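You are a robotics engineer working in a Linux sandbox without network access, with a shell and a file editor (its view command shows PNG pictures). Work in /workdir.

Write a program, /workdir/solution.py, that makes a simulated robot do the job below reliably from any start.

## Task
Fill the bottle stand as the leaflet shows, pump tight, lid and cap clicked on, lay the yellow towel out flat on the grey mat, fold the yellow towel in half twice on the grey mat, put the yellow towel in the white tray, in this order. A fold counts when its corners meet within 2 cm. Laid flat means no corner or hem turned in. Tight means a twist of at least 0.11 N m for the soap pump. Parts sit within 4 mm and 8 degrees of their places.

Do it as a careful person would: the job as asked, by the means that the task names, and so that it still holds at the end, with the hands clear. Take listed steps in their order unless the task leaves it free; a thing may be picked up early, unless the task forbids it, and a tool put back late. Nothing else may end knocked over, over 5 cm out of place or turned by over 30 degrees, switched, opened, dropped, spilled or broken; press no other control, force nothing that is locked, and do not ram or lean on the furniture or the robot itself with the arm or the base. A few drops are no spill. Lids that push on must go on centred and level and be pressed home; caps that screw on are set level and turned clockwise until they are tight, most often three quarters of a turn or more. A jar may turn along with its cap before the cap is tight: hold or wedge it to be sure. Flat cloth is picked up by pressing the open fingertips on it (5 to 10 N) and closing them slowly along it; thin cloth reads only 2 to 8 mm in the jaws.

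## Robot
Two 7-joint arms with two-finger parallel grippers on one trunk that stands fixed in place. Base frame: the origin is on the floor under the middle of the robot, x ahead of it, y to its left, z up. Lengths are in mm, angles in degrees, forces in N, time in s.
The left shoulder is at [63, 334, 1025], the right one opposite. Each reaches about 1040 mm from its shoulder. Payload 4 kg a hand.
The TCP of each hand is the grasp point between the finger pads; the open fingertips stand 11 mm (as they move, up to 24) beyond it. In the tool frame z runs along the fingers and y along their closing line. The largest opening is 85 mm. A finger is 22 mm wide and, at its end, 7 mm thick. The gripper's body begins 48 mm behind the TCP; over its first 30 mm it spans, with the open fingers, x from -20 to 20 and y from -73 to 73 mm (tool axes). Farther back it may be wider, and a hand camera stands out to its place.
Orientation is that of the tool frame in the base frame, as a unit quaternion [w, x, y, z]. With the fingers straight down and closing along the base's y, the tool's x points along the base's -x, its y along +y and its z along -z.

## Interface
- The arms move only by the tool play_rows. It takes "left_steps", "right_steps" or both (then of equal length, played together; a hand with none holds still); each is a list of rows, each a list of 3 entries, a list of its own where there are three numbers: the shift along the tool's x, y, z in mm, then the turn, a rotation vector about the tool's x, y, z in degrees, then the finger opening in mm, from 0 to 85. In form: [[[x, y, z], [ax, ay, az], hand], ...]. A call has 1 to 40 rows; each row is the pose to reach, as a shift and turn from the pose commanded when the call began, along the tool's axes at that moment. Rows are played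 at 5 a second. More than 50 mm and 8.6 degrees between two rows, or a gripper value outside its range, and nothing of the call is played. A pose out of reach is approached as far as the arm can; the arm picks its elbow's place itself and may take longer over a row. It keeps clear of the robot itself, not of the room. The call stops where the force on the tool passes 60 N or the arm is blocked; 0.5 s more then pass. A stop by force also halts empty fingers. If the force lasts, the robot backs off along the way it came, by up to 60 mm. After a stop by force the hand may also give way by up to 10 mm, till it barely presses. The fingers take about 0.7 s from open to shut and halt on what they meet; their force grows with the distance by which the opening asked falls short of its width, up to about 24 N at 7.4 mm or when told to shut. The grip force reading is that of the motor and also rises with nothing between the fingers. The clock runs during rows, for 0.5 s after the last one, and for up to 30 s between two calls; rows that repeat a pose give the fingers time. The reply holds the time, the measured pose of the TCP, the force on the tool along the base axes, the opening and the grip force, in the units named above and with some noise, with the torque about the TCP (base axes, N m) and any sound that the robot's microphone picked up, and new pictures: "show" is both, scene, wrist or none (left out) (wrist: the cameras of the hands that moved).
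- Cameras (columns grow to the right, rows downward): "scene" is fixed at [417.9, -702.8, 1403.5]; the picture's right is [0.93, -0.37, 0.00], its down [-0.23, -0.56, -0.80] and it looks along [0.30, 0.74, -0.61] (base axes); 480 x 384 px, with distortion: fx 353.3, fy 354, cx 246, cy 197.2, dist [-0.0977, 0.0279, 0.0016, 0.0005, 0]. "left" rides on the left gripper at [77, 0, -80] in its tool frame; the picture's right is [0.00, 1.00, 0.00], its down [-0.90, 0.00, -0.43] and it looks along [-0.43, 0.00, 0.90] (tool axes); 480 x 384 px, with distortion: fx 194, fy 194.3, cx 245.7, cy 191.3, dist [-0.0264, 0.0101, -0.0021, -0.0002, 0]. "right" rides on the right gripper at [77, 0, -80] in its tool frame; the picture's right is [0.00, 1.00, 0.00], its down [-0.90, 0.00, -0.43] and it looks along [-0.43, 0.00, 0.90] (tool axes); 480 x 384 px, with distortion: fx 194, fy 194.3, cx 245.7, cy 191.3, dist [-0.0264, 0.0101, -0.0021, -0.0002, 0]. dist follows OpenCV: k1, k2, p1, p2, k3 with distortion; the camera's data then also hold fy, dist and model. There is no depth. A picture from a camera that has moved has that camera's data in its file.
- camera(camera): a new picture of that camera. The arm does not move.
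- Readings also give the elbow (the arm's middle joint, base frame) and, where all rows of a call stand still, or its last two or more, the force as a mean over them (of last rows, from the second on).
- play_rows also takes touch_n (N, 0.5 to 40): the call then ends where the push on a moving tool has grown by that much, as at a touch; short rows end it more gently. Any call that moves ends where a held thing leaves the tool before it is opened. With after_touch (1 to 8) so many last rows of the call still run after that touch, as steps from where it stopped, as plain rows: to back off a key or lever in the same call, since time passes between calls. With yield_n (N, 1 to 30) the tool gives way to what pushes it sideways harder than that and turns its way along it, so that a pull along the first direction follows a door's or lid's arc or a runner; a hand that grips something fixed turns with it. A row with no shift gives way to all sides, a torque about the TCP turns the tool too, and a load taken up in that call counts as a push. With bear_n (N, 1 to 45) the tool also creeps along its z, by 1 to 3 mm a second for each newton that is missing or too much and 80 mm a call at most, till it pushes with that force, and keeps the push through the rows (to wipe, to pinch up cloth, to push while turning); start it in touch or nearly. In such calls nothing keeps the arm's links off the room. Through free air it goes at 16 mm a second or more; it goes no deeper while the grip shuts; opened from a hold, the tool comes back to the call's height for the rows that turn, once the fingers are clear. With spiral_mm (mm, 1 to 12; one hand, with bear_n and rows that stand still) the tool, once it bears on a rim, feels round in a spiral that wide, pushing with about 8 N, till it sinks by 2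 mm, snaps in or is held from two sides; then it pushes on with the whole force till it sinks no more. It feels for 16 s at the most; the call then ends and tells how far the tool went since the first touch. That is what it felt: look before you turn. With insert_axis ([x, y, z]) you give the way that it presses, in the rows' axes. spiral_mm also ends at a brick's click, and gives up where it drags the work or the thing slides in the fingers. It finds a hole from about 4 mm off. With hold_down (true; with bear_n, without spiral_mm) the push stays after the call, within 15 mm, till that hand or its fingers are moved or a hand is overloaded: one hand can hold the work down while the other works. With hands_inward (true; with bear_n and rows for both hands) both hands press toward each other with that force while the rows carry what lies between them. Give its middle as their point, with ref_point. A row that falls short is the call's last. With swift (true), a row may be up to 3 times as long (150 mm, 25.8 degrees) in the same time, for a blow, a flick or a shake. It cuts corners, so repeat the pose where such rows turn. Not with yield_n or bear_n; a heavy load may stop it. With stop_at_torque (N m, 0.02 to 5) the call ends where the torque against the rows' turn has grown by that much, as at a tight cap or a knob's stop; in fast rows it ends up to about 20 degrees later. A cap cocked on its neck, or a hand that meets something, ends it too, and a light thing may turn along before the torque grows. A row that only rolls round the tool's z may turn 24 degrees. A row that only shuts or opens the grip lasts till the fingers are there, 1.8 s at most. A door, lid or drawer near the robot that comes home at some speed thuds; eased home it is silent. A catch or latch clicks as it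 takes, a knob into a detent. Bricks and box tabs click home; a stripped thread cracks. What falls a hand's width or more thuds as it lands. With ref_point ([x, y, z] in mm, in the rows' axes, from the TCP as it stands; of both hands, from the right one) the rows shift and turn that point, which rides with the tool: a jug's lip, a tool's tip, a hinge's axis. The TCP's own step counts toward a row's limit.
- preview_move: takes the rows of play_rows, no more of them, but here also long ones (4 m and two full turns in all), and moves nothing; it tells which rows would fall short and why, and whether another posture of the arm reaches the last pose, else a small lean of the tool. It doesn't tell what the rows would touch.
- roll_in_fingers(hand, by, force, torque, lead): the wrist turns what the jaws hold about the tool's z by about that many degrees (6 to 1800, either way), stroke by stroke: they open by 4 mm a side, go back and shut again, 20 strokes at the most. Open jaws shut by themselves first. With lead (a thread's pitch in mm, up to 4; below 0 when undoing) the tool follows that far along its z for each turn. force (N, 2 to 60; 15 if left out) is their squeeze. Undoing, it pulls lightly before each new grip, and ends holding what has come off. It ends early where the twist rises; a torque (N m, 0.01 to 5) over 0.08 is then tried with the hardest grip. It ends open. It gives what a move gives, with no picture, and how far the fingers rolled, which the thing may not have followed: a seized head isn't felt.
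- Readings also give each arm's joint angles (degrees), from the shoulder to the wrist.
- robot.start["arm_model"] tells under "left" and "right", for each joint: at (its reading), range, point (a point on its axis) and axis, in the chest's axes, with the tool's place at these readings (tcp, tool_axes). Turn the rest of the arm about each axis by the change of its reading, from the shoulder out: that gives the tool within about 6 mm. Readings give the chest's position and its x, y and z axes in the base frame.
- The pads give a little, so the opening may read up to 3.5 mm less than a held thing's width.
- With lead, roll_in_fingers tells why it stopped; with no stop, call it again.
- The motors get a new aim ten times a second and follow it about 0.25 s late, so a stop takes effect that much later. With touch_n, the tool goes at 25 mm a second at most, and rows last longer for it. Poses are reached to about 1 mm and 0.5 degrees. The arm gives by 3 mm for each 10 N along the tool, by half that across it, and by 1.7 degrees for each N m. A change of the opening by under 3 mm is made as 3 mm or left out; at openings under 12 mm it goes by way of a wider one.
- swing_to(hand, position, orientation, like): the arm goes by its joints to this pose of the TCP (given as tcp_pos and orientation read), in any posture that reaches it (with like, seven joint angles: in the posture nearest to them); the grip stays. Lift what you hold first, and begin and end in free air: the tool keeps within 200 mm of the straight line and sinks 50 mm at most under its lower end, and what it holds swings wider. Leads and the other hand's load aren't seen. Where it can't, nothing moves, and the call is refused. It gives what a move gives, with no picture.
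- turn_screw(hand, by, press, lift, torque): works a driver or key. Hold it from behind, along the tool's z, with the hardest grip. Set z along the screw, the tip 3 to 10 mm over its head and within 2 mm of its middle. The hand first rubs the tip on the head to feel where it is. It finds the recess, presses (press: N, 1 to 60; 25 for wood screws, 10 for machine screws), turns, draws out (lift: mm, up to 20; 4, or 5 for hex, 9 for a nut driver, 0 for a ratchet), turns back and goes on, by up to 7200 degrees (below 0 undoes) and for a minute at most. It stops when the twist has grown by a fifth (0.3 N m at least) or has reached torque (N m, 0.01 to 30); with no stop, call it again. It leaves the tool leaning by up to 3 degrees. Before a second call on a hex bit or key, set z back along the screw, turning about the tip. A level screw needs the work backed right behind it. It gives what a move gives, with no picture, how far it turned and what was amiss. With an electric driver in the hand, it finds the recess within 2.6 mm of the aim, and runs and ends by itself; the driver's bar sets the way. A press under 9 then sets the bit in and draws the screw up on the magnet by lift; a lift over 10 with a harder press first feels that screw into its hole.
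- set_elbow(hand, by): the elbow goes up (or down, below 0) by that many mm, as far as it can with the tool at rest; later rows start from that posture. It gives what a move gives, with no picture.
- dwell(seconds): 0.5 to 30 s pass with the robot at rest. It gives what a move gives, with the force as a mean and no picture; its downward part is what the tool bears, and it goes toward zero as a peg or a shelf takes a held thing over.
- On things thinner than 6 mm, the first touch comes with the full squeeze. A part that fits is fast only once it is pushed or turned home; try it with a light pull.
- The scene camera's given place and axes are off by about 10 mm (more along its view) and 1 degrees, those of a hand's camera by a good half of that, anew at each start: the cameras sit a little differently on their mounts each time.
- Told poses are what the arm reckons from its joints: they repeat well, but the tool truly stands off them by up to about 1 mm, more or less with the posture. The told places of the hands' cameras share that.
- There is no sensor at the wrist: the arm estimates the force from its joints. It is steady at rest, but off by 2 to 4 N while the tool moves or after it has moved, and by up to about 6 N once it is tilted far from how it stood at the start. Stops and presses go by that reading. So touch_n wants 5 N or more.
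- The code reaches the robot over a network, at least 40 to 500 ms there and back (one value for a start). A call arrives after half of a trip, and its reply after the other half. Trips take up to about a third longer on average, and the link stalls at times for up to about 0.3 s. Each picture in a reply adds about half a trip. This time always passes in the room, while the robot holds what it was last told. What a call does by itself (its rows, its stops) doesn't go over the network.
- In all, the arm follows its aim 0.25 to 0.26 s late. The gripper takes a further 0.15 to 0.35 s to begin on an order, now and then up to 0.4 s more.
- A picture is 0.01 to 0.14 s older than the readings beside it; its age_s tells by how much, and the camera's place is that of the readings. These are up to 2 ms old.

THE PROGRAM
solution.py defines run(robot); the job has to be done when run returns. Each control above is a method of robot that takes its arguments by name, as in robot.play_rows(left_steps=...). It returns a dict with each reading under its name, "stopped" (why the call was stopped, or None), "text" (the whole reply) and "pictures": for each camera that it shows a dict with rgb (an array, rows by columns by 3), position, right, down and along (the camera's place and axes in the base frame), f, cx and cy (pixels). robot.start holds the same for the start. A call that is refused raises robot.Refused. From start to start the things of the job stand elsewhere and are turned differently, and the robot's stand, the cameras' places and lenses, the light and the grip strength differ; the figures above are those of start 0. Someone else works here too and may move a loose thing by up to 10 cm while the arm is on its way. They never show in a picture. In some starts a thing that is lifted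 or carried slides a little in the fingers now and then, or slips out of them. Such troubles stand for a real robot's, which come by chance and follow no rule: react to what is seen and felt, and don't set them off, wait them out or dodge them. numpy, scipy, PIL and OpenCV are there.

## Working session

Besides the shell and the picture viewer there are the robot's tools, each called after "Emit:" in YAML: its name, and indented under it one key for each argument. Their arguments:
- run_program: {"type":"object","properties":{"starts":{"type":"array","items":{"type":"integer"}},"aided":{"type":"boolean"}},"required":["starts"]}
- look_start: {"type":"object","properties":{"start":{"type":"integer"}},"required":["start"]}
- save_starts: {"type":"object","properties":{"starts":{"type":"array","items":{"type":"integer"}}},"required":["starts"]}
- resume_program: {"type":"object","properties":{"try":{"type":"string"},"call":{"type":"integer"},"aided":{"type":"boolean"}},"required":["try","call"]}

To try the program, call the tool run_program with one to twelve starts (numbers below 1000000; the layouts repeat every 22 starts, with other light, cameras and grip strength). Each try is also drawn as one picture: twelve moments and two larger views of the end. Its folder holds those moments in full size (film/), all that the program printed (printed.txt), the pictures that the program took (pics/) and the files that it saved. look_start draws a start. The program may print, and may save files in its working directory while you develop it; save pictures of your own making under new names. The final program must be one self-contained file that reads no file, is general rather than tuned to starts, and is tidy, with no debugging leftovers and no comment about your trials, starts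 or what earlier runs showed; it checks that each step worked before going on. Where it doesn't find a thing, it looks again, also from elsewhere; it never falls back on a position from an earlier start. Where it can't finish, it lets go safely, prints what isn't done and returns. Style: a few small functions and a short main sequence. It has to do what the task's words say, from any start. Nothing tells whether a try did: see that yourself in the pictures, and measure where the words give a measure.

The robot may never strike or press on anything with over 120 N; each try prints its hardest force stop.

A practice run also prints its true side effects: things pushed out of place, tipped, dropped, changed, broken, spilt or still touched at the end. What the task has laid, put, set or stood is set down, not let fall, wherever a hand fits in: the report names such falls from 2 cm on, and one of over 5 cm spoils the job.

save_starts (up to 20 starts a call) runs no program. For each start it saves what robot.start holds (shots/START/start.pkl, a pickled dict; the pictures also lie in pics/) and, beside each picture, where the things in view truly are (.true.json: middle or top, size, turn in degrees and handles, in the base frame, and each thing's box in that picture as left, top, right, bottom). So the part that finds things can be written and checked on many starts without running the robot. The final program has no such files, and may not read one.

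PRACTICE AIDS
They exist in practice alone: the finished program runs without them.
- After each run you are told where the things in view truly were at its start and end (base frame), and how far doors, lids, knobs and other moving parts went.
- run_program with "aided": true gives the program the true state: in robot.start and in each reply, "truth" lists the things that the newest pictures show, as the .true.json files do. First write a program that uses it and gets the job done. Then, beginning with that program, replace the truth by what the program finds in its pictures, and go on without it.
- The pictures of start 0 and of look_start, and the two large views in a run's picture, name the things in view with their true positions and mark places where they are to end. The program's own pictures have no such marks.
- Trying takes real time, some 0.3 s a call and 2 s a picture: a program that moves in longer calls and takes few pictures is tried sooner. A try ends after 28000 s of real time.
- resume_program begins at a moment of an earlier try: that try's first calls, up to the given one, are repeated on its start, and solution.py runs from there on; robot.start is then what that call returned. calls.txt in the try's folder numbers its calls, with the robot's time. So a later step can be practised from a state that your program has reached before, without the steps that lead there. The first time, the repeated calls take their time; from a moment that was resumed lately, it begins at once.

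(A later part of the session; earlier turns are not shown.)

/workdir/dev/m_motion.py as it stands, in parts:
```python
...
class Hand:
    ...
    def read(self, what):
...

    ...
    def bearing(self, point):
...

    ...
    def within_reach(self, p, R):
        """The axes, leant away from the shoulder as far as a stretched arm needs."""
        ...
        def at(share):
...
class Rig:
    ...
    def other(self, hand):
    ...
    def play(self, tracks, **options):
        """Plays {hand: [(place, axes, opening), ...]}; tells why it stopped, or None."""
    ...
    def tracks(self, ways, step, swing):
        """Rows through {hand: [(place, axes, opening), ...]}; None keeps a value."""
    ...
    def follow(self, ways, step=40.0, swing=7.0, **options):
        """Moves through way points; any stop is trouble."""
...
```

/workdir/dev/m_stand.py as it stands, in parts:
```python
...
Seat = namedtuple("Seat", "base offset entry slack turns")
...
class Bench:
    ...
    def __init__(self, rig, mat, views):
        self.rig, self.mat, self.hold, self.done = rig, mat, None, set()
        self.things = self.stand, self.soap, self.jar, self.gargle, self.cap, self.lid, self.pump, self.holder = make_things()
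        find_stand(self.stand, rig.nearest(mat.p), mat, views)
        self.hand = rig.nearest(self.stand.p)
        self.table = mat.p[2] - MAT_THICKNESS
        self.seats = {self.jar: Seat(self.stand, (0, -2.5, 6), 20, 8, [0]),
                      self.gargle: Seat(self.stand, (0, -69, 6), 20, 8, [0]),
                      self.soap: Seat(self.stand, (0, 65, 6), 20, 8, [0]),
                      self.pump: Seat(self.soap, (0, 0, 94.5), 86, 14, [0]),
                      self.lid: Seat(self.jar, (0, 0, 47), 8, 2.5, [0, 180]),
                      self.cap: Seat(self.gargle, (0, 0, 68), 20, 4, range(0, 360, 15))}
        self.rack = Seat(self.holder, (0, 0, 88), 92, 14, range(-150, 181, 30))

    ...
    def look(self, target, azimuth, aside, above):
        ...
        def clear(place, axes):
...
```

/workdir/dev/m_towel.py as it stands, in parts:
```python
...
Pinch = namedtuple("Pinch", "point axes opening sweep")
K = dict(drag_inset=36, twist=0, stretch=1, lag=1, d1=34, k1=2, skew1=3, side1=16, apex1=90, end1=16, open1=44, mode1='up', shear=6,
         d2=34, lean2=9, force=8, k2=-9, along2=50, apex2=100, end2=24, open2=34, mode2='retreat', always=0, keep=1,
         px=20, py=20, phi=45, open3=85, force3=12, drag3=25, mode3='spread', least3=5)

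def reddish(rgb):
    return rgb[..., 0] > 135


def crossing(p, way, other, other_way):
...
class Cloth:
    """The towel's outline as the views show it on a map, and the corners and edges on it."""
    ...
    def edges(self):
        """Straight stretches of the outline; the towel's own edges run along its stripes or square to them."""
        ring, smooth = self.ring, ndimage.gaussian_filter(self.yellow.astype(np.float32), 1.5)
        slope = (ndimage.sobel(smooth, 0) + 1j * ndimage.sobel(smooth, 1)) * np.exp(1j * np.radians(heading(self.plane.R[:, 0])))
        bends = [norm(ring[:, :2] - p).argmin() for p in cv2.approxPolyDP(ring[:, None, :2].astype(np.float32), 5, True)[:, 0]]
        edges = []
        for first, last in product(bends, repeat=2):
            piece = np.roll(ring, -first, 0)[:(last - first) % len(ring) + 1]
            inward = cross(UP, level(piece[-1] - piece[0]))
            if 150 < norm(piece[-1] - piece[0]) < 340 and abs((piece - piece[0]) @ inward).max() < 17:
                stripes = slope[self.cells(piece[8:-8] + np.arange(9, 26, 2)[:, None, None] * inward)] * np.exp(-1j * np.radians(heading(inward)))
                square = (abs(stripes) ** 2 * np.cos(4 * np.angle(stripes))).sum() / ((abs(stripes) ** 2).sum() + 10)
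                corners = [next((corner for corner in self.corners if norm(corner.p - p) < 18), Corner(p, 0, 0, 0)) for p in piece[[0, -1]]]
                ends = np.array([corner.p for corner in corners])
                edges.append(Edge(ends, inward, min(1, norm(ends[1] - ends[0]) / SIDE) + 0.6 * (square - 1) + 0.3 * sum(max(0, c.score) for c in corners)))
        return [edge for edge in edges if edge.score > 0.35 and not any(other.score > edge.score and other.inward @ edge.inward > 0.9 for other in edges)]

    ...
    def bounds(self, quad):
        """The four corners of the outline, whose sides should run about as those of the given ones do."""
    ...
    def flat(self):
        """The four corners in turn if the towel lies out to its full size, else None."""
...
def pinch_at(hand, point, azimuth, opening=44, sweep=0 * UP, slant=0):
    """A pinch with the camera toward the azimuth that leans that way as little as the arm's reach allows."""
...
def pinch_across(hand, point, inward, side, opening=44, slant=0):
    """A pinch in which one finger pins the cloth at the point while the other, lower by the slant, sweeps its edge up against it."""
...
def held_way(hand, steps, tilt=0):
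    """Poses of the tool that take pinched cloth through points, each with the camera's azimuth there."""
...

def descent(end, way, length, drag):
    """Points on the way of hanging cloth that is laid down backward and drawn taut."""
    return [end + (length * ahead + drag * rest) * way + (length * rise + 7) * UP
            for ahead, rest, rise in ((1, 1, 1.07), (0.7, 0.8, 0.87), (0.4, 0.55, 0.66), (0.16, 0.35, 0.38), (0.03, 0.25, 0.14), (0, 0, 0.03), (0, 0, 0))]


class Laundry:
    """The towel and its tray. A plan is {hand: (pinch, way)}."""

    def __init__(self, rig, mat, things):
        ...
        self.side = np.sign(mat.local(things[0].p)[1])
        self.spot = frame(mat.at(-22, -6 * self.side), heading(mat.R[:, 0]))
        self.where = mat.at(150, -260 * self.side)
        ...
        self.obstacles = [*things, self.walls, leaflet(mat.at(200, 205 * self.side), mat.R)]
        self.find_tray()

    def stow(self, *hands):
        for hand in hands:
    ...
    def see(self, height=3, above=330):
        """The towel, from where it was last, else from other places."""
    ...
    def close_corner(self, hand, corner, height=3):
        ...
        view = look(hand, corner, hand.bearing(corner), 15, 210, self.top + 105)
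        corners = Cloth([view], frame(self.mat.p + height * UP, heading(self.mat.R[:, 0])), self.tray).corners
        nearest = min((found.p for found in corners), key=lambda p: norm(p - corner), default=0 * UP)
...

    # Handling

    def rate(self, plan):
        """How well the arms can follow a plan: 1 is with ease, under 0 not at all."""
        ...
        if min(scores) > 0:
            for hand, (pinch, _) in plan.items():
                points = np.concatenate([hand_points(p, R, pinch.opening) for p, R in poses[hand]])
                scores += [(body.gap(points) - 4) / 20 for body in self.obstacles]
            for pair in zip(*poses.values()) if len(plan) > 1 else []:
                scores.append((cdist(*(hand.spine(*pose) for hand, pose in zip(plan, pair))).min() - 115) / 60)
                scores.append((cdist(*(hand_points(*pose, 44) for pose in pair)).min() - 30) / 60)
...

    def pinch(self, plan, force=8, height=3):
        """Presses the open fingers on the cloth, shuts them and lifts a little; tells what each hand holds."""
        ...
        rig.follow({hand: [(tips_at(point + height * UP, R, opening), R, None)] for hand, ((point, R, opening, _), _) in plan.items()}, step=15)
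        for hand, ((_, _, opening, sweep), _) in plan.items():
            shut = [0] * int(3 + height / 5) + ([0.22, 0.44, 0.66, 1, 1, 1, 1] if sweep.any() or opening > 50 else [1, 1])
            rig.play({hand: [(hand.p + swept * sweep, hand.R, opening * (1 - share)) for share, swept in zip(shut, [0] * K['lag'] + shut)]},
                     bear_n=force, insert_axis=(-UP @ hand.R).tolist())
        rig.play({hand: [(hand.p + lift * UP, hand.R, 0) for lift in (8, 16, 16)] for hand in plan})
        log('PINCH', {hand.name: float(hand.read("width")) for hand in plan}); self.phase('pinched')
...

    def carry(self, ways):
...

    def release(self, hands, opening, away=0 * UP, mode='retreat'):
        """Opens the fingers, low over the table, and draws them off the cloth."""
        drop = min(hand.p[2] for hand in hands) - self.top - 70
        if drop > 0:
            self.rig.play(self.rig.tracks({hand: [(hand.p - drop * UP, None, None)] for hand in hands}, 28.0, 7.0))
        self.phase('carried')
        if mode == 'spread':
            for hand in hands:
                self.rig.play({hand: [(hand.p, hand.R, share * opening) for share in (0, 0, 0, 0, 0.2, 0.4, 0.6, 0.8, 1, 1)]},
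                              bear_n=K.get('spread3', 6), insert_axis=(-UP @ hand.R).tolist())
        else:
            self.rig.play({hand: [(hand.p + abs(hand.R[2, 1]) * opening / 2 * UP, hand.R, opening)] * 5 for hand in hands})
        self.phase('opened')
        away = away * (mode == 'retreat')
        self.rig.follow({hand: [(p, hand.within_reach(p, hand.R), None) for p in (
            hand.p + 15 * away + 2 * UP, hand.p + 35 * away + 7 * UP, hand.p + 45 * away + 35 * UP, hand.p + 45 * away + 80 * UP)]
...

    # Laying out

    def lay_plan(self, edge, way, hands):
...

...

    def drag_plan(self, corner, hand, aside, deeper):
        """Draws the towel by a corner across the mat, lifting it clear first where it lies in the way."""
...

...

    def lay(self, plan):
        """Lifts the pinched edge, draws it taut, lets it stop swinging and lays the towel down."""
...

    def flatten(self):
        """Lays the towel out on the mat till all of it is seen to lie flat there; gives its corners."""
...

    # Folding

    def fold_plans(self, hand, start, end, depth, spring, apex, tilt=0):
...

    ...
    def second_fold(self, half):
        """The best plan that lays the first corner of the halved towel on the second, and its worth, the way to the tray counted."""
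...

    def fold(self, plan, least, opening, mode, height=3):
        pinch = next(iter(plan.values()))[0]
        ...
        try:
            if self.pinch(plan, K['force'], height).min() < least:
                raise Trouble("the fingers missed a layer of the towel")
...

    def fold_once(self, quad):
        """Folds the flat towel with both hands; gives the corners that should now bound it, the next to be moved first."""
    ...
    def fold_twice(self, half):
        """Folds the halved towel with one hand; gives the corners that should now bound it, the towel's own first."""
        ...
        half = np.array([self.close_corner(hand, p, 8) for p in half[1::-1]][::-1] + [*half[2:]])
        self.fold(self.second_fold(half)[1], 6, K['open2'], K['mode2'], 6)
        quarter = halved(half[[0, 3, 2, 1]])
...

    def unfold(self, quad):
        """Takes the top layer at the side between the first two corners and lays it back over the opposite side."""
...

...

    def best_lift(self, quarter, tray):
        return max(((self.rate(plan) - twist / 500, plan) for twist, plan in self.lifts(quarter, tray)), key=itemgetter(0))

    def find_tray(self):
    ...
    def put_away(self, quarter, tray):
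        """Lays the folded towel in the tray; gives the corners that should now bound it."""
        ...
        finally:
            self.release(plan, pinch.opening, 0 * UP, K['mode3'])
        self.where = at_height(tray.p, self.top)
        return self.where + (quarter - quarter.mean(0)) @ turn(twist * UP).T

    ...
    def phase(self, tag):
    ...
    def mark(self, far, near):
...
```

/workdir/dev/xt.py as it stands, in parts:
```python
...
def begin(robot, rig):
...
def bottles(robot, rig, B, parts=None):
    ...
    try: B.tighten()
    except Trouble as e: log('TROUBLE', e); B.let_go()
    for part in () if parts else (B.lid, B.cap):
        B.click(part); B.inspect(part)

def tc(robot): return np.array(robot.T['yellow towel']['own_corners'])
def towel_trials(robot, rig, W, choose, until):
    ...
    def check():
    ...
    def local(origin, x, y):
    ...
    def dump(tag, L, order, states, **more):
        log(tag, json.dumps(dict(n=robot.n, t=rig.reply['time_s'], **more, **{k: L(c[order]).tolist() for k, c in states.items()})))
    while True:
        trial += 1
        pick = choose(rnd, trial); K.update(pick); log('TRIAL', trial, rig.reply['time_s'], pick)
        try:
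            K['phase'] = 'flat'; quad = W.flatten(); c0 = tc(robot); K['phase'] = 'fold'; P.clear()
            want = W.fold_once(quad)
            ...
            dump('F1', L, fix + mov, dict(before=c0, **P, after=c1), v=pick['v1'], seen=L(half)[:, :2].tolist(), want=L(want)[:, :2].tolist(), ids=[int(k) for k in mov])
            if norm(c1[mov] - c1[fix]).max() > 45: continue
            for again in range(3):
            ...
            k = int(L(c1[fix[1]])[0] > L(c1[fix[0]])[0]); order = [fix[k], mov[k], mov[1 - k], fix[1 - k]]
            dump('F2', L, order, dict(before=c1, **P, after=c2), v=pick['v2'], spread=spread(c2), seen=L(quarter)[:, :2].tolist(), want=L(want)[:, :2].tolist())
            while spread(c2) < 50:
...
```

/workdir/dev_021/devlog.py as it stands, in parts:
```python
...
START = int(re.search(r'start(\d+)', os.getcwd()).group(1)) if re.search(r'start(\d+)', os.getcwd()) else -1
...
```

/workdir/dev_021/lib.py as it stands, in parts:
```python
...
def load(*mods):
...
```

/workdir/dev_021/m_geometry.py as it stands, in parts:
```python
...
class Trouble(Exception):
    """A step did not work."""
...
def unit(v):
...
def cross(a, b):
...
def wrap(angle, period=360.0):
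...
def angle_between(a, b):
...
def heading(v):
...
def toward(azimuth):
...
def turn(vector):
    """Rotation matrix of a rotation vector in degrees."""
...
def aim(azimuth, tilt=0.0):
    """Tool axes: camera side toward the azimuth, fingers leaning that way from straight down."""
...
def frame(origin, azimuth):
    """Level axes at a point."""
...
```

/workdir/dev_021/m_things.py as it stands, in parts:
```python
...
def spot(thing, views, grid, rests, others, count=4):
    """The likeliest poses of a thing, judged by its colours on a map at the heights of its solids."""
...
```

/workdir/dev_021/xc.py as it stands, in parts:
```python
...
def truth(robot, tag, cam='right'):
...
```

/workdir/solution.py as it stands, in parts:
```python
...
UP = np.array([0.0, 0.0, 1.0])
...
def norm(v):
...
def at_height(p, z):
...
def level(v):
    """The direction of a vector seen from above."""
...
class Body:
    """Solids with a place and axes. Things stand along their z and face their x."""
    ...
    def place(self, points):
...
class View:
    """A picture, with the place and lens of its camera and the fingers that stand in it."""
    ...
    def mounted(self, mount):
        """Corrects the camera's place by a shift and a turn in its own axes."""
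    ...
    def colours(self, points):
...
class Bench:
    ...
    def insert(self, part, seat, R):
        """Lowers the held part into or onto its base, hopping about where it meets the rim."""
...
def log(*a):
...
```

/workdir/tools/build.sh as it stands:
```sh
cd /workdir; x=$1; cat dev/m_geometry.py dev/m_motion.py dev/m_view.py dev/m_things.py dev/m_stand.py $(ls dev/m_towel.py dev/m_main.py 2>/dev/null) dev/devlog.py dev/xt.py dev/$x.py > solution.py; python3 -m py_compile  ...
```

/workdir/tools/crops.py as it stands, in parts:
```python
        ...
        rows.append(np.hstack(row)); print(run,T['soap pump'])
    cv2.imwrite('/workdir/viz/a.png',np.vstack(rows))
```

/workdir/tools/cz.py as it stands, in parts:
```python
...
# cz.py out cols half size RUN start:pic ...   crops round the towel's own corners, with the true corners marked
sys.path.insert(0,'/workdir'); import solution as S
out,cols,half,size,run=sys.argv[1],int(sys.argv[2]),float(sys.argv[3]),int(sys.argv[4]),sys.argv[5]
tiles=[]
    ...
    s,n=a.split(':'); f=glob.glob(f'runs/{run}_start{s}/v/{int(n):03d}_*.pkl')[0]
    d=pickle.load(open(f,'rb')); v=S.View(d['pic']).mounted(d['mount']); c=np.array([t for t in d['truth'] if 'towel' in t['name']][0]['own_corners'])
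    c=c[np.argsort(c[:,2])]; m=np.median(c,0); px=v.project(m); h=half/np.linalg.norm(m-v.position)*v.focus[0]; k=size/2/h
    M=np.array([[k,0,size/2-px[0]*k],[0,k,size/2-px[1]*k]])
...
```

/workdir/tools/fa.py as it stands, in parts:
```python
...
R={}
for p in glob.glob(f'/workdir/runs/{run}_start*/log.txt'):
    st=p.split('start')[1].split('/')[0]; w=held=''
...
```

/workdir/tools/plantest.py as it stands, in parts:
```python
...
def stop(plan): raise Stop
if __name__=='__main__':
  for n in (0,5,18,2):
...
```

```bash
cd /workdir
cat > tools/wedge.py <<'E'
import sys,pickle,cv2,glob,re,json,numpy as np
sys.path.insert(0,'/workdir'); import solution as S
from solution import *
def wedges(view, place):
    """Corners of single layers near the origin of a frame whose x and y run along the edges into the cloth."""
    grid = place.grid(64, 1.0)
    light = ndimage.gaussian_filter(np.log(view.colours(grid)[..., 0] + 10), 0.8)
    arms = []
    for image in light, light.T:
        step = np.clip(np.roll(image, -2, 1) - np.roll(image, 2, 1), -0.05, 0.3)
        lines = [[sum(ndimage.shift(step, (-t, -t * slope), order=1) for t in span) / len(span) for span in ((2, 4, 6), (8, 10, 12))] for slope in np.arange(-0.45, 0.46, 0.15)]
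        arms.append(np.min(lines, 1).max(0))
    score = np.minimum(arms[0], arms[1].T)
    sharp = score + 0.3 * (arms[0] + arms[1].T)
    peaks = (sharp == ndimage.maximum_filter(sharp, 7)) & (score > 0.07) & (norm(grid - place.p) < 45)
    return grid[peaks], score[peaks]
if __name__=='__main__':
    run=sys.argv[1]; tiles=[]
    for f in sorted(glob.glob(f'runs/{run}_start*/log.txt')):
        seen=[]
        for l in open(f):
            if l.startswith('MARK') and int(l.split()[2])>5:
                n=int(l.split()[1]); d=pickle.load(open(glob.glob(f[:-7]+f'v/{n:03d}_*.pkl')[0],'rb')); t=[t for t in d['truth'] if 'towel' in t['name']][0]
                key=str(t['own_corners'])+str(np.round(np.array(d['pic']['position'])/60))
                if key in seen or len(seen)>5: continue
                seen.append(key)
                v=View(d['pic']).mounted(d['mount']); v.rgb*=d['gain'].astype(np.float32); c=np.array(t['own_corners']); q=np.array(t['corners']); k=norm((q-v.position)[:,:2]).argmin()
                k=min(range(4),key=lambda k:norm((q[k]-v.position)[:2])+3*norm((c-q[k])[:,:2]).min())
                x=level(q[(k+1)%4]-q[k]); y=level(q[k-1]-q[k]); F=Body([],at_height(q[k],744+int(l.split()[2])),np.array([x,y,UP]).T)
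                P,s=wedges(v,F); im=cv2.resize(v.colours(F.grid(40,1.0)).clip(0,255).astype(np.uint8)[...,::-1],None,fx=2.2,fy=2.2,interpolation=cv2.INTER_CUBIC)
                px=lambda p:tuple(int(a) for a in (np.linalg.solve(F.R,p-F.p)[1::-1]+40.5)*2.2)
                for p in c:
                    r=p-v.position; cv2.circle(im,px(v.position+r*(F.p[2]-v.position[2])/r[2]),1,(255,0,0),-1)
                for p,a in zip(P,s): cv2.circle(im,px(p),int(3+a*12),(0,0,255),1)
                cv2.putText(im,f"{f.split('start')[1].split('/')[0]}:{n}",(2,12),0,0.4,(255,255,255),1); tiles.append(im)
    while len(tiles)%8: tiles.append(np.zeros_like(tiles[0]))
    cv2.imwrite('viz/a.png',np.vstack([np.hstack(tiles[i:i+8]) for i in range(0,min(48,len(tiles)),8)]))
E
python3 tools/wedge.py 022
```

```text
(no output)
```

View /workdir/viz/a.png

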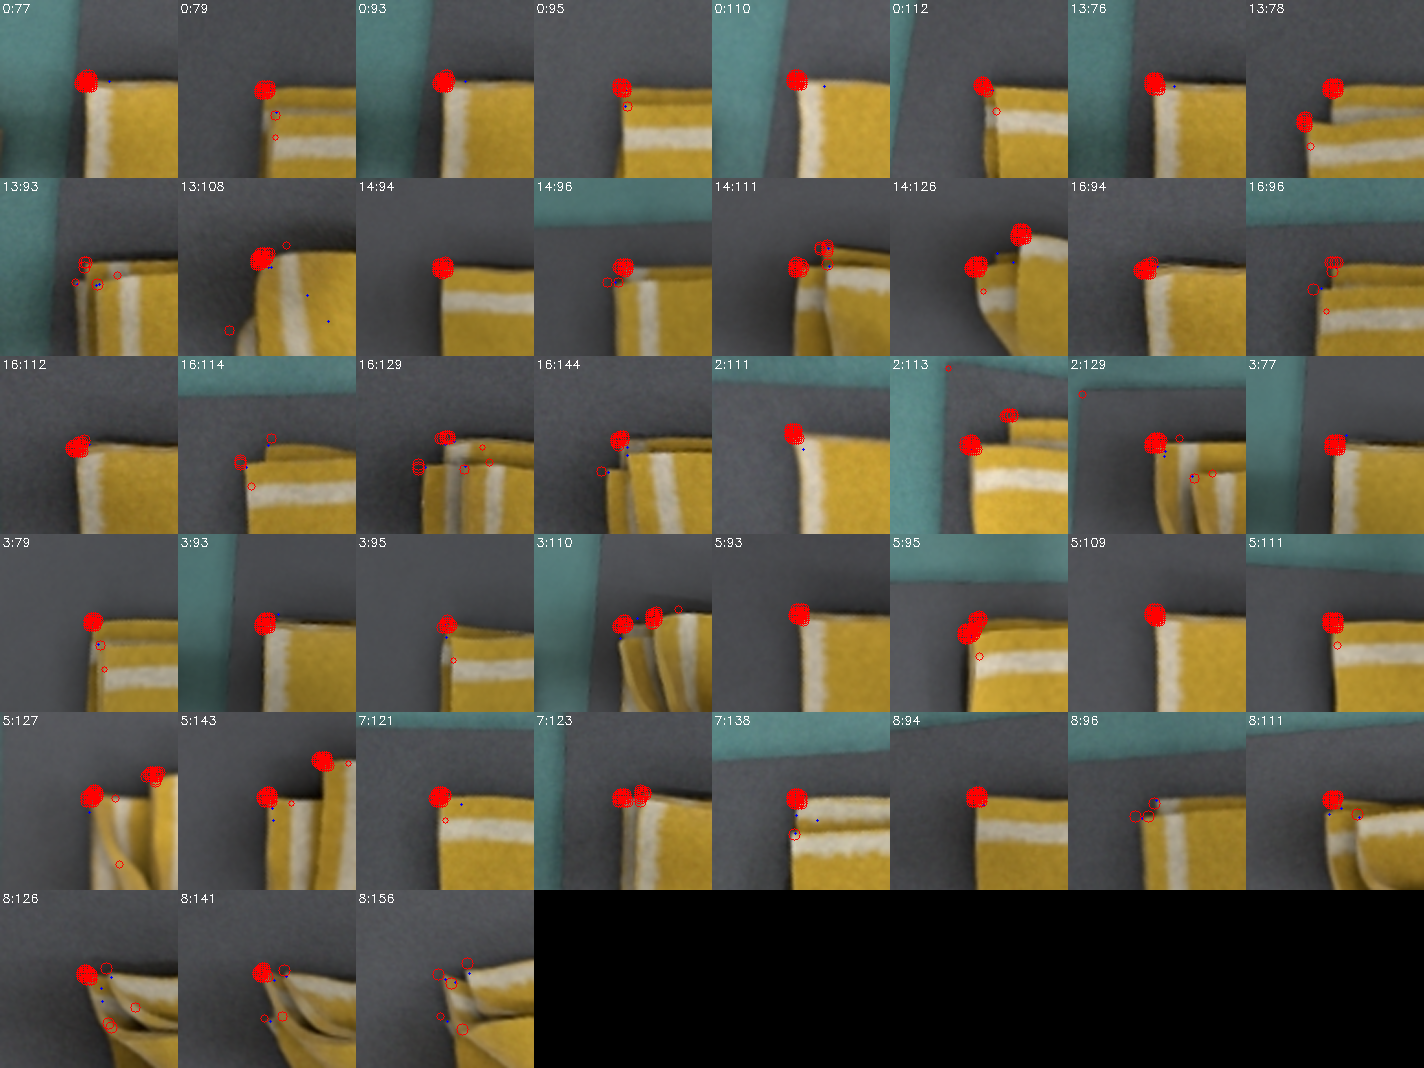

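```bash
cd /workdir; cp -r dev dev_022; python3 - <<'E'
import re
p='dev/m_towel.py'; s=open(p).read()
def rep(a,b,n=1):
    global s
    assert s.count(a)>=1,a
    s=s.replace(a,b) if n==0 else s.replace(a,b,n)
def between(a,b,new):
    global s
    i=s.index(a); j=s.index(b,i); s=s[:i]+new+s[j:]
between("K = dict(","\n\n\ndef reddish",'''K = dict(drag_inset=36, twist=0, stretch=1, d1=34, k1=4, skew1=3, side1=16, apex1=90, end1=16, open1=24, mode1='retreat', shear=8,
         d2=34, lean2=9, force2=8, k2=-9, along2=72, apex2=100, end2=22, open2=30, mode2='retreat', always=0, keep=1,
         px=42, py=42, phi=45, open3=70, force3=12, drag3=25, least3=9, back=0, sweep3=0, spread3=6, peel=0)''')
between("def descent(","\n\nclass Laundry",'''def descent(end, way, length, drag, back=0):
    """Points on the way of hanging cloth that is laid down backward, drawn taut and set down a little forward again."""
    return [end + (length * ahead + drag * rest - back * past) * way + (length * rise + 7) * UP for ahead, rest, past, rise in (
        (1, 1, 0, 1.07), (0.7, 0.8, 0, 0.87), (0.4, 0.55, 0.2, 0.66), (0.16, 0.35, 0.5, 0.38), (0.03, 0.25, 1.5, 0.14), (0, 0, 0.3, 0.03), (0, 0, 0, 0))]


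def hung_way(hand, pinch, down, twist):
    """Poses of the tool that lift pinched cloth clear, turn it and lay it down along a descent."""
    start, azimuth = pinch.point + pinch.sweep, heading(pinch.axes[:, 0])
    steps = [(start + (down[0] - start) * (share, share, share ** 0.6), share) for share in (0.15, 0.4, 0.7, 1)] + [(p, 1) for p in down]
    return held_way(hand, [(p, azimuth + share * twist) for p, share in steps])
''')
between("        corners = Cloth([view]","\n    # Handling",'''        cloth = Cloth([view], frame(self.mat.p + height * UP, heading(self.mat.R[:, 0])), self.tray)
        if cloth.area < 3000 or norm(cloth.ring - corner).min() > 30:
            raise Trouble("the towel has moved")
        nearest = min((found.p for found in cloth.corners if norm(found.p - corner) < 20), key=lambda p: norm(p - corner), default=corner)
        self.mark(corner, nearest)
        return nearest
''')
rep(".min() - 115) / 60)",".min() - 135) / 60)")
between("        for hand, ((_, _, opening, sweep), _) in plan.items():\n            shut","        rig.play({hand: [(hand.p + lift",'''        for hand, (pinch, _) in plan.items():
            self.slide_fingers(hand, 0, pinch.sweep, force, int(3 + height / 5))
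''')
rep('''    def pinch(self, plan,''','''    def slide_fingers(self, hand, opening, sweep, force, wait):
        """Presses the fingertips on the cloth for some rows, then shuts or opens them while the hand shifts."""
        shares = [0] * wait + ([0.22, 0.44, 0.66, 1, 1, 1, 1] if sweep.any() or abs(opening - hand.opening) > 50 else [1, 1])
        self.rig.play({hand: [(hand.p + swept * sweep, hand.R, hand.opening + share * (opening - hand.opening)) for share, swept in zip(shares, [0] + shares)]},
                      bear_n=force, insert_axis=(-UP @ hand.R).tolist())

    def pinch(self, plan,''')
between("    def release(self","\n    # Laying out",'''    def release(self, hands, opening, away=0 * UP, mode='retreat'):
        """Opens the fingers, low over the table, and draws them off the cloth."""
        drop = min(hand.p[2] for hand in hands) - self.top - 70
        if drop > 0:
            self.rig.play(self.rig.tracks({hand: [(hand.p - drop * UP, None, None)] for hand in hands}, 28.0, 7.0))
        self.phase('carried')
        self.rig.play({hand: [(hand.p + abs(hand.R[2, 1]) * opening / 2 * UP, hand.R, opening)] * 5 for hand in hands})
        self.withdraw(hands, away * (mode == 'retreat'))

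    def withdraw(self, hands, away=0 * UP):
        with suppress(OutOfReach):
            self.rig.follow({hand: [(p, hand.within_reach(p, hand.R), None) for p in (
                hand.p + 15 * away + 2 * UP, hand.p + 35 * away + 7 * UP, hand.p + 45 * away + 35 * UP, hand.p + 45 * away + 70 * UP)]
                for hand in hands})
''')
between("    def drag_plan(","    def lay(self",'''    def drag_plan(self, corner, hand, aside, deeper, peel):
        """Draws the towel by a corner across the mat, lifting it clear first where it lies in the way."""
        end, way = self.spot.at(-122, 122 * self.side), self.spot.R @ unit([1, -self.side, 0])
        point, twist = corner.p + (K['drag_inset'] + deeper) * corner.inward, wrap(heading(way) - heading(corner.inward))
        pinch = pinch_across(hand, point + 14 * corner.inward, corner.inward, aside, 56) if peel else pinch_at(hand, point, hand.bearing(point) + aside, 48)
        if (point - end) @ way < 250 or abs(twist) > 80:
            return {hand: (pinch, hung_way(hand, pinch, descent(end, way, 390, 0), 0))}
        steps = [(point + 30 * UP, 0), (point + (end - point) * 0.4 + 105 * UP, 7), (end + 8 * way + 45 * UP, 11), (end - 8 * way + 25 * UP, 11), (end + 9 * UP, 11)]
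        return {hand: (pinch, held_way(hand, [(p, heading(pinch.axes[:, 0]) + turned) for p, turned in steps]))}

    def choices(self, cloth, peel):
        """Ways to open the towel out: their worth, the places that they take hold of, and how to plan them."""
        on_mat = abs(self.mat.local(cloth.middle)[:2]).max() < 230
        for edge, azimuth in product(cloth.edges() if on_mat else [], range(0, 360, 90)):
            way = self.spot.R @ toward(azimuth)
            twist, first = angle_between(way, edge.inward), cross(UP, unit(way + edge.inward))
            hands = sorted(self.rig.hands, key=lambda hand: -hand.shoulder @ first)
            if twist < 140:
                yield 1 + edge.score - twist / 600 + 0.1 * way @ self.spot.R[:, 0], edge.ends, partial(self.lay_plan, edge, way, hands)
        for corner, hand, aside, deeper in product(cloth.corners, self.rig.hands, (0, 45, -45, 90, -90), (0, 12, 24, 36)):
            toward_mat = 0 if on_mat else 0.4 * corner.inward @ self.spot.R @ unit([1, -self.side, 0])
            worth = corner.score + toward_mat - abs(aside) / 600 - deeper / 150 - norm(corner.p - hand.shoulder) / 4000
            yield worth, [corner.p], partial(self.drag_plan, corner, hand, aside, deeper, False)
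            if peel and abs(aside) == 90 and not deeper:
                yield worth + 0.4, [corner.p], partial(self.drag_plan, corner, hand, aside, deeper, True)

''')
between("    def flatten(self","\n    # Folding",'''    def flatten(self, liked=()):
        """Lays the towel out on the mat till all of it is seen to lie flat there; gives its corners."""
        spurned, laid, area, stuck = [], False, 0, bool(len(liked))
        for _ in range(24):
            cloth = self.see()
            quad = cloth.flat()
            if quad is not None and abs(self.mat.local(quad)[:, :2]).max() < 192 and (laid or not K['always']):
                return quad
            if area and cloth.area < min(area + 4000, 70000):
                spurned, stuck = spurned[-4:] + ends, True

            def rank(choice):
                return sum(0.5 * (norm(p - q) < 45) * sign for p in choice[1] for sign, places in ((1, spurned), (-1, liked)) for q in places) - choice[0]

            for worth, places, make in sorted(self.choices(cloth, stuck), key=rank):
                plan = make()
                if plan and self.rate(plan) > 0:
                    break
            else:
                raise Trouble("no corner of the towel is within reach")
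            log('PLAN', 'lay' if len(plan) > 1 else 'drag', worth, self.rate(plan), [p[:2].round().tolist() for p in places],
                [(h.name, round(heading(pinch.axes[:, 0])), bool(pinch.sweep.any()), way[-1][0].round().tolist()) for h, (pinch, way) in plan.items()])
            area, ends = 0, [at_height(way[-1][0], self.top) for _, way in plan.values()]
            try:
                missed = [pinch.point for (pinch, _), width in zip(plan.values(), self.pinch(plan)) if width < 2]
                spurned = spurned + [min(places, key=lambda p: norm(p - point)) for point in missed] if missed else []
                if not missed:
                    self.where, laid, area, liked = self.spot.p, len(plan) > 1, cloth.area, ()
                    self.lay(plan) if laid else self.carry({hand: way for hand, (_, way) in plan.items()})
            except Trouble as trouble:
                log('TROUBLE', trouble)
            self.release(plan, 44)
        raise Trouble("the towel does not lie flat")
''')
rep("def fold(self, plan, least, opening, mode, height=3):","def fold(self, plan, least, opening, mode, height=3, force=8):")
rep("self.pinch(plan, K['force'], height)","self.pinch(plan, force, height)")
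rep("K['open2'], K['mode2'], 6)","K['open2'], K['mode2'], 6, K['force2'])")
rep("self.fold(self.second_fold(half)[1], 6,","self.fold(self.second_fold(half)[1], 5.9,")
between("    def unfold(self","    def best_lift",'''    def unfold(self, quarter):
        """Takes the upper layers by their free edge and lays the towel out halved; gives where its own corners should be."""
        inward, plans = level(quarter[3] - quarter[0]), []
        for hand, side, azimuth in product(self.rig.hands, (90, -90), range(0, 360, 90)):
            way, pinch = self.spot.R @ toward(azimuth), pinch_across(hand, quarter[:2].mean(0) + 42 * inward, inward, side, 50, K['peel'])
            twist = wrap(heading(way) - heading(inward))
            plan, own = {hand: (pinch, hung_way(hand, pinch, descent(self.spot.p - 115 * way, way, 265, 20), twist))}, turn(twist * UP) @ level(quarter[0] - quarter[1])
            plans.append((self.rate(plan) - 0.1 * own @ self.spot.R[:, 0] - abs(twist) / 3000, plan, [self.spot.p + 75 * own + end * way for end in (-145, 145)]))
        worth, plan, corners = max(plans, key=itemgetter(0))
        log('PLAN unfold', worth, self.rate(plan), [h.name for h in plan], [c[:2].round().tolist() for c in corners])
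        try:
            if self.pinch(plan, 6, 16).min() < 2:
                raise Trouble("the fingers missed the towel")
            self.carry({hand: way for hand, (_, way) in plan.items()})
        finally:
            self.release(plan, 44)
        self.where = self.spot.p
        return corners

    def lifts(self, quarter, tray):
        """Plans that take the folded towel near its own corners and lay it in the tray."""
        to_spine, to_crease = level(quarter[3] - quarter[0]), level(quarter[1] - quarter[0])
        point, closing = quarter[0] + K['px'] * to_spine + K['py'] * to_crease, np.array([to_spine, to_crease]).T @ toward(K['phi'])[:2]
        pinches = [(hand, pinch_at(hand, point, heading(closing) + side, K['open3'], K['sweep3'] * (K['open3'] / 2 - 7) * closing))
                   for hand, side in product(self.rig.hands, (90, -90))]
        for (hand, pinch), azimuth in product(pinches, range(0, 360, 90)):
            point = pinch.point + pinch.sweep
            inward, length, twist = level(quarter[2] - point), norm(quarter[2] - point), wrap(heading(tray.R[:, 0]) + azimuth - heading(to_spine))
            end = at_height(tray.p, self.top + 10) + turn(twist * UP) @ (point - quarter.mean(0))
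            down = descent(end, turn(twist * UP) @ inward, length, K['drag3'], K['back'])
            lifted, top = point + 0.6 * length * inward + (length + 60) * UP, at_height(down[0], self.top + length + 60)
            steps = [(point + 15 * inward + 60 * UP, 0), (lifted, 0), *((lifted + (top - lifted) * s, s) for s in (0.25, 0.5, 0.75, 1, 1, 1)), *((p, 1) for p in down)]
            yield abs(twist), {hand: (pinch, held_way(hand, [(p, heading(pinch.axes[:, 0]) + share * twist) for p, share in steps]))}

''')
rep('''            self.release(plan, pinch.opening, 0 * UP, K['mode3'])
''','''            self.phase('carried')
            self.rig.play(self.rig.tracks({hand: [(at_height(hand.p, min(hand.p[2], self.top + 45)), None, None)]}, 28.0, 7.0))
            self.slide_fingers(hand, pinch.opening, -hand.R @ pinch.axes.T @ pinch.sweep, K['spread3'], 5)
            self.withdraw(plan)
''')
rep("if 150 < norm(piece[-1] - piece[0]) < 340","if 175 < norm(piece[-1] - piece[0]) < 340")
rep('''        self.find_tray()

''','''        for hand in rig.hands:
            outward = np.sign(hand.shoulder[1]) * max(15, np.sign(hand.shoulder[1]) * hand.bearing(mat.p) + 25)
            hand.rest = hand.shoulder + 400 * toward(outward) + 10 * UP, aim(outward, 10)
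        self.find_tray()

''')
open(p,'w').write(s)
p='dev/m_stand.py'; s=open(p).read()
rep("Seat(self.holder, (0, 0, 88), 92, 14,","Seat(self.holder, (0, 0, 88), 92, 40,")
open(p,'w').write(s)

p='dev/xt.py'; s=open(p).read()
between("    while True:\n        trial","\x00" if False else "            K['phase'] = 'flat'; quad",'''    liked, folded = (), None
    def corner_views(q, oblique):
        hand = rig.nearest(q[0]); W.stow(rig.other(hand)); n = []
        look(hand, q[0], hand.bearing(q[0]), 10, 170, W.top + 70 + 35 * (not oblique)); n.append(robot.n)
        if oblique:
            with suppress(Trouble): look(hand, q[0], heading(q[2] - q[0]), 165, 125, W.top + 42); n.append(robot.n)
        return n
    while True:
        trial += 1
        pick = choose(rnd, trial); K.update(pick); log('TRIAL', trial, rig.reply['time_s'], pick)
        try:
            K['phase'] = 'flat'
            for again in range(3 if folded is not None else 0):
                with suppress(Trouble): liked = W.unfold(folded)
                cloth = W.see(8)
                if cloth.area > 0.33 * 292 * 312 or not len(liked) == 0: break
            folded = None
''')
rep("quad = W.flatten();","quad = W.flatten(liked); liked = ();")
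rep("            if norm(c1[mov] - c1[fix]).max() > 45: continue","            liked = half[:2]\n            if norm(c1[mov] - c1[fix]).max() > 45: continue")
between("            dump('F2'","        except Trouble as e:\n            log('TROUBLE', e)\n            if 'flat'",'''            dump('F2', L, order, dict(before=c1, **P, after=c2), v=pick['v2'], spread=spread(c2), seen=L(quarter)[:, :2].tolist(), want=L(want)[:, :2].tolist(),
                 quad=quarter.round().tolist(), order_=[int(k) for k in order], top=robot.T['yellow towel']['top_z'], pics=corner_views(quarter, False))
            liked, folded, there = (), quarter, False
            for _ in range(K['moves']):
                if spread(c2) > 42: break
                check(); name, lift = next_lift(rnd, move); K.update(lift); move += 1; P.clear()
                goal = frame(W.mat.at(-20, -20 * W.side), heading(W.mat.R[:, 0])) if there else W.tray
                L0 = stack(c2[order], quarter); before = L0(c2[order]); ok = True
                try: want = W.put_away(quarter, goal); there = not there
                except Trouble as e: log('TROUBLE', e); want = quarter; ok = False
                folded = quarter = W.see(14, 280).bounds(want); s0, c2 = spread(c2), tc(robot)
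                dump('F3', stack(c2[order], quarter), order, dict(after=c2, **{k: c for k, c in P.items() if k != 'pinched'}), v=name, ok=ok, spread=[s0, spread(c2)], before=before.tolist(),
                     pinched=L0(P['pinched'][order]).tolist() if 'pinched' in P else None, off=goal.local(np.array(robot.T['yellow towel']['centre']))[:2].round().tolist(), there=there,
                     top=robot.T['yellow towel']['top_z'], size=norm(quarter - np.roll(quarter, 1, 0)).round().tolist(), quad=quarter.round().tolist(), order_=[int(k) for k in order],
                     pics=corner_views(quarter, True) if there else [])
                if norm(quarter - np.roll(quarter, 1, 0)).max() > 200: break
''')
open(p,'w').write(s)
open('dev/x14.py','w').write('''
V1 = dict(A=dict(shear=8, skew1=3), B=dict(shear=11, skew1=5))
V2 = dict(A=dict(end2=22, open2=30, mode2='retreat', lean2=9, force2=12, along2=72, k2=-8, apex2=100),
          B=dict(end2=24, open2=44, mode2='up', lean2=14, force2=8, along2=72, k2=-12, apex2=100),
          C=dict(end2=22, open2=30, mode2='retreat', lean2=14, force2=12, along2=62, k2=-8, apex2=128))
LIFTS = dict(c=(42, 42, 45, 70), C=(50, 50, 45, 85), k=(36, 36, 45, 58), f=(48, 28, 0, 70), g=(28, 48, 90, 70))
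TOWELS = (0, 8, 3, 14, 16, 5, 21, 2, 7, 13, 18, 10, 1, 4, 6, 9, 11, 12, 15, 17, 19, 20, 27, 40)
def choose(r, trial):
    k = TOWELS.index(START) + trial; a, b = 'AB'[k % 2], 'ABC'[k % 3]
    return {**V1[a], **V2[b], 'v1': a, 'v2': b, 'moves': 4, 'peel': (0, -8)[k // 2 % 2]}
def next_lift(r, move):
    k = TOWELS.index(START); name = 'cfCkg'[(k + move) % 5]; back, sweep, hard = r.randint(2, size=3)
    return f'{name}{back}{sweep}{hard}', dict(zip(('px', 'py', 'phi', 'open3'), LIFTS[name]), back=14 * back, sweep3=int(sweep), force3=(9, 18)[hard], spread3=(6, 14)[hard])

def job(robot, rig):
    mat, B = begin(robot, rig)
    towel_trials(robot, rig, Laundry(rig, mat, [B.stand]), choose, 760)
''')
E
sh tools/build.sh x14; cat tools/plantest.py
```

```text
1836 solution.py
import sys,time,types; sys.path.insert(0,'/workdir/tools')
from ortho import *
ns['log']=lambda *a: print('   ',*a) if a[0][:4]=='PLAN' else None; globals().update(ns)
class Stop(Exception): pass
def setup(n):
    s,T=shot(n); rig=Rig(types.SimpleNamespace(start=s))
    mat=frame(T['grey mat']['top'],T['grey mat']['yaw']+90)
    things=make_things(); stand,soap,jar,gargle,cap,lid,pump,holder=things
    stand.p=at_height(mat.at(45,323),740); stand.R=mat.R
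    for t,o in ((soap,(0,65,6)),(jar,(0,-2.5,6)),(gargle,(0,-69,6)),(cap,(0,-69,74)),(pump,(0,65,95))): t.p=stand.place(np.array(o,float)); t.R=mat.R
    Laundry.find_tray=lambda s: None; W=Laundry(rig,mat,[stand,soap,jar,gargle,cap,pump]); W.walls.p=W.tray.p=at_height(T['white tray']['top'],740); W.walls.R=W.tray.R=turn(T['white tray']['yaw']*UP)
    return W,T
def stop(plan): raise Stop
if __name__=='__main__':
  for n in (0,5,18,2):
    W,T=setup(n); print('START',n,W.tray.p,T['white tray']['yaw'])
    quad=np.array([W.spot.at(a*146,b*156,3) for a,b in ((-1,-1),(1,-1),(1,1),(-1,1))])
    W.pinch=lambda plan,*a: np.array([5.5 if a and a[0]<6 else 9.]); W.release=lambda *a: None; W.carry=lambda ways: print('      ',[(h.name,w[-1][0].round().tolist(),round(angle_between(w[-1][1][:,2],-UP))) for h,w in ways.items()])
    W.close_corner=lambda h,c,z=3: c; W.stow=lambda *a: None
    t0=time.time(); half=W.fold_once(quad); qu=W.fold_twice(half); print('    %.1f s'%(time.time()-t0))
    for K['phi'] in 45,135: W.put_away(qu,W.tray); W.put_away(qu,frame(W.mat.at(-20,20),heading(W.mat.R[:,0])))
```

```bash
cd /workdir; python3 - <<'E'
s=open('tools/plantest.py').read()
i=s.index("    W.pinch=lambda")
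s=s[:i]+'''    W.pinch=lambda plan,*a: np.array([19.]); W.release=W.withdraw=W.slide_fingers=lambda *a: None; W.rig.play=lambda *a,**k: None
    W.carry=lambda ways: print('      ',[(h.name,w[-1][0].round().tolist(),round(angle_between(w[-1][1][:,2],-UP))) for h,w in ways.items()])
    W.close_corner=lambda h,c,z=3: c; W.stow=lambda *a: None
    t0=time.time(); half=W.fold_once(quad); qu=W.fold_twice(half); print('    %.1f s'%(time.time()-t0), qu[:,:2].round().tolist())
    W.unfold(qu)
    for K['phi'],K['sweep3'],K['back'] in (45,0,0),(0,1,14),(90,1,0): q2=W.put_away(qu,W.tray)
    W.put_away(q2,frame(W.mat.at(-20,-20),heading(W.mat.R[:,0]))); W.unfold(q2)
'''
open('tools/plantest.py','w').write(s)
E
python3 tools/plantest.py 2>&1 | sed 's/np.float64//g' | awk '{for(i=1;i<=NF;i++) if($i ~ /^-?[0-9]+\.[0-9][0-9][0-9]+$/) $i=sprintf("%.2f",$i); print}' | cut -c1-200
```

```text
START 0 [ 632. -280.  740.] -87.0
PLAN fold 0.34 1.57 [('left', 92, 0, 8), ('right', 92, 0, 16)]
       [('left', [809.0, 230.0, 787.0], 8), ('right', [800.0, -45.0, 787.0], 16)]
PLAN fold 0.28 90.0 [('left', -5, 29, 28)]
       [('left', [764.0, 197.0, 795.0], 28)]
    2.4 s [[839.0, 240.0], [693.0, 240.0], [693.0, 84.0], [839.0, 84.0]]
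    PLAN unfold 0.37 0.4 ['left'] [[548.0, 159.0], [838.0, 159.0]]
       [('left', [578.0, 84.0, 775.0], 0)]
PLAN tray 0.31 0.31 left -45 8 3 [661.0, -242.0, 787.0]
       [('left', [661.0, -242.0, 787.0], 22)]
PLAN tray 0.29 0.30 left 0 8 6 [664.0, -262.0, 785.0]
       [('left', [664.0, -262.0, 785.0], 26)]
PLAN tray -1.95 -1.94 left -90 56 2 [628.0, -247.0, 786.0]
       [('left', [628.0, -247.0, 786.0], 18)]
PLAN tray 0.35 0.35 right -88 0 -1 [694.0, 112.0, 786.0]
       [('right', [694.0, 112.0, 786.0], 12)]
PLAN unfold 0.44 0.4 ['right'] [[618.0, -61.0], [618.0, 229.0]]
       [('right', [693.0, -31.0, 775.0], 0)]
START 5 [ 626. -435.  740.] -91.0
PLAN fold 0.33 1.57 [('left', -88, 0, 18), ('right', 92, 0, 8)]
       [('left', [805.0, 25.0, 787.0], 18), ('right', [803.0, -248.0, 787.0], 8)]
PLAN fold 0.35 90.0 [('right', 0, 9, 12)]
       [('right', [771.0, -5.0, 794.0], 12)]
    2.3 s [[839.0, 40.0], [693.0, 40.0], [693.0, -116.0], [839.0, -116.0]]
PLAN unfold 0.36 0.32 ['right'] [[618.0, -261.0], [618.0, 29.0]]
       [('right', [693.0, -231.0, 775.0], 0)]
PLAN tray 0.21 0.21 left -45 20 1 [651.0, -390.0, 784.0]
       [('left', [651.0, -390.0, 784.0], 48)]
PLAN tray 0.32 0.32 right 0 20 -1 [657.0, -428.0, 785.0]
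       [('right', [657.0, -428.0, 785.0], 0)]
PLAN tray -1.36 -1.36 left -90 56 -9 [618.0, -394.0, 784.0]
       [('left', [618.0, -394.0, 784.0], 42)]
PLAN tray 0.38 0.4 right -99 0 9 [698.0, -94.0, 785.0]
       [('right', [698.0, -94.0, 785.0], 0)]
PLAN unfold 0.37 0.4 ['right'] [[548.0, -41.0], [838.0, -41.0]]
       [('right', [578.0, -116.0, 775.0], 0)]
START 18 [ 182. -719.  740.] -138.0
PLAN fold -0.34 -136.47 [('left', -46, 12, 29), ('right', 134, 0, 0)]
Traceback (most recent call last):
  File "/workdir/tools/plantest.py", line 21, in <module>
    t0=time.time(); half=W.fold_once(quad); qu=W.fold_twice(half); print('    %.1f s'%(time.time()-t0), qu[:,:2].round().tolist())
                         ~~~~~~~~~~~^^^^^^
  File "sol", line 1584, in fold_once
  File "sol", line 1570, in fold
Trouble: the towel does not lie within reach
```

```bash
cd /workdir; python3 - <<'E'
p='dev/m_towel.py'; s=open(p).read()
s=s.replace(".min() - 135) / 60)",".min() - 115) / 60)")
s=s.replace("self.spot = frame(mat.at(-22, -6 * self.side), heading(mat.R[:, 0]))","self.spot = frame(mat.p + 24 * level(rig.other(rig.nearest(mat.p)).shoulder - mat.p), heading(mat.R[:, 0]))")
open(p,'w').write(s)
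p='dev/x14.py'; s=open(p).read()
s=s.replace("g=(28, 48, 90, 70)","F=(58, 40, 0, 85)").replace("'cfCkg'","'cfCkF'")
open(p,'w').write(s)
E
sed -i 's/(45,0,0),(0,1,14),(90,1,0)/(45,0,0),(45,1,14),(0,1,14)/' tools/plantest.py; sh tools/build.sh x14; python3 tools/plantest.py 2>&1 | sed 's/np.float64//g' | awk '{for(i=1;i<=NF;i++) if($i ~ /^-?[0-9]+\.[0-9][0-9][0-9]+$/) $i=sprintf("%.2f",$i); print}' | cut -c1-200 | grep -v '^       '
```

```text
1836 solution.py
START 0 [ 632. -280.  740.] -87.0
PLAN fold 0.34 1.57 [('left', 92, 0, 8), ('right', 92, 0, 16)]
PLAN fold 0.28 90.0 [('left', -5, 29, 28)]
    2.4 s [[841.0, 233.0], [695.0, 233.0], [695.0, 77.0], [841.0, 77.0]]
    PLAN unfold 0.37 0.4 ['left'] [[550.0, 152.0], [840.0, 152.0]]
PLAN tray 0.31 0.31 left -45 12 3 [661.0, -242.0, 787.0]
PLAN tray 0.31 0.31 left -45 12 3 [642.0, -262.0, 787.0]
PLAN tray 0.29 0.30 left 0 8 6 [664.0, -262.0, 785.0]
PLAN tray 0.34 0.35 right 6 0 -7 [731.0, 75.0, 786.0]
PLAN unfold 0.44 0.4 ['right'] [[620.0, -68.0], [620.0, 222.0]]
START 5 [ 626. -435.  740.] -91.0
PLAN fold 0.34 1.57 [('left', -88, 0, 16), ('right', 92, 0, 8)]
PLAN fold 0.34 90.0 [('right', 0, 9, 14)]
    2.9 s [[841.0, 60.0], [695.0, 60.0], [695.0, -96.0], [841.0, -96.0]]
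PLAN unfold 0.36 0.32 ['right'] [[620.0, -241.0], [620.0, 49.0]]
PLAN tray 0.21 0.21 left -45 20 1 [651.0, -390.0, 784.0]
PLAN tray 0.21 0.21 left -45 20 2 [631.0, -409.0, 784.0]
PLAN tray 0.30 0.30 right 0 24 -1 [657.0, -428.0, 785.0]
PLAN tray 0.40 0.4 right -1 0 1 [726.0, -122.0, 785.0]
PLAN unfold 0.37 0.4 ['right'] [[550.0, -21.0], [840.0, -21.0]]
START 18 [ 182. -719.  740.] -138.0
PLAN fold 0.02 -136.47 [('left', -46, 12, 27), ('right', -46, 0, 0)]
PLAN fold 0.36 135.0 [('right', -135, 9, 0)]
    2.7 s [[274.0, -499.0], [385.0, -388.0], [488.0, -492.0], [378.0, -602.0]]
PLAN unfold 0.44 0.37 ['right'] [[538.0, -336.0], [332.0, -541.0]]
PLAN tray 0.36 0.37 right 90 8 -3 [135.0, -720.0, 785.0]
PLAN tray 0.36 0.37 right 90 8 -3 [162.0, -722.0, 785.0]
PLAN tray 0.36 0.37 right 45 8 -3 [153.0, -741.0, 785.0]
PLAN tray 0.39 0.4 right 42 0 3 [443.0, -536.0, 785.0]
PLAN unfold 0.46 0.38 ['right'] [[538.0, -336.0], [332.0, -541.0]]
START 2 [ 645. -245.  740.] -90.0
PLAN fold 0.34 1.57 [('left', 92, 0, 10), ('right', 92, 0, 16)]
PLAN fold 0.28 90.0 [('left', -5, 29, 28)]
    2.6 s [[841.0, 233.0], [695.0, 233.0], [695.0, 77.0], [841.0, 77.0]]
PLAN unfold 0.35 0.38 ['left'] [[550.0, 152.0], [840.0, 152.0]]
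PLAN tray 0.32 0.32 left -45 12 0 [676.0, -210.0, 787.0]
PLAN tray 0.32 0.32 left -45 12 0 [656.0, -229.0, 787.0]
PLAN tray 0.30 0.30 left 0 12 3 [677.0, -230.0, 786.0]
PLAN tray 0.35 0.35 right 3 0 -3 [731.0, 75.0, 786.0]
PLAN unfold 0.44 0.4 ['right'] [[620.0, -68.0], [620.0, 222.0]]
```

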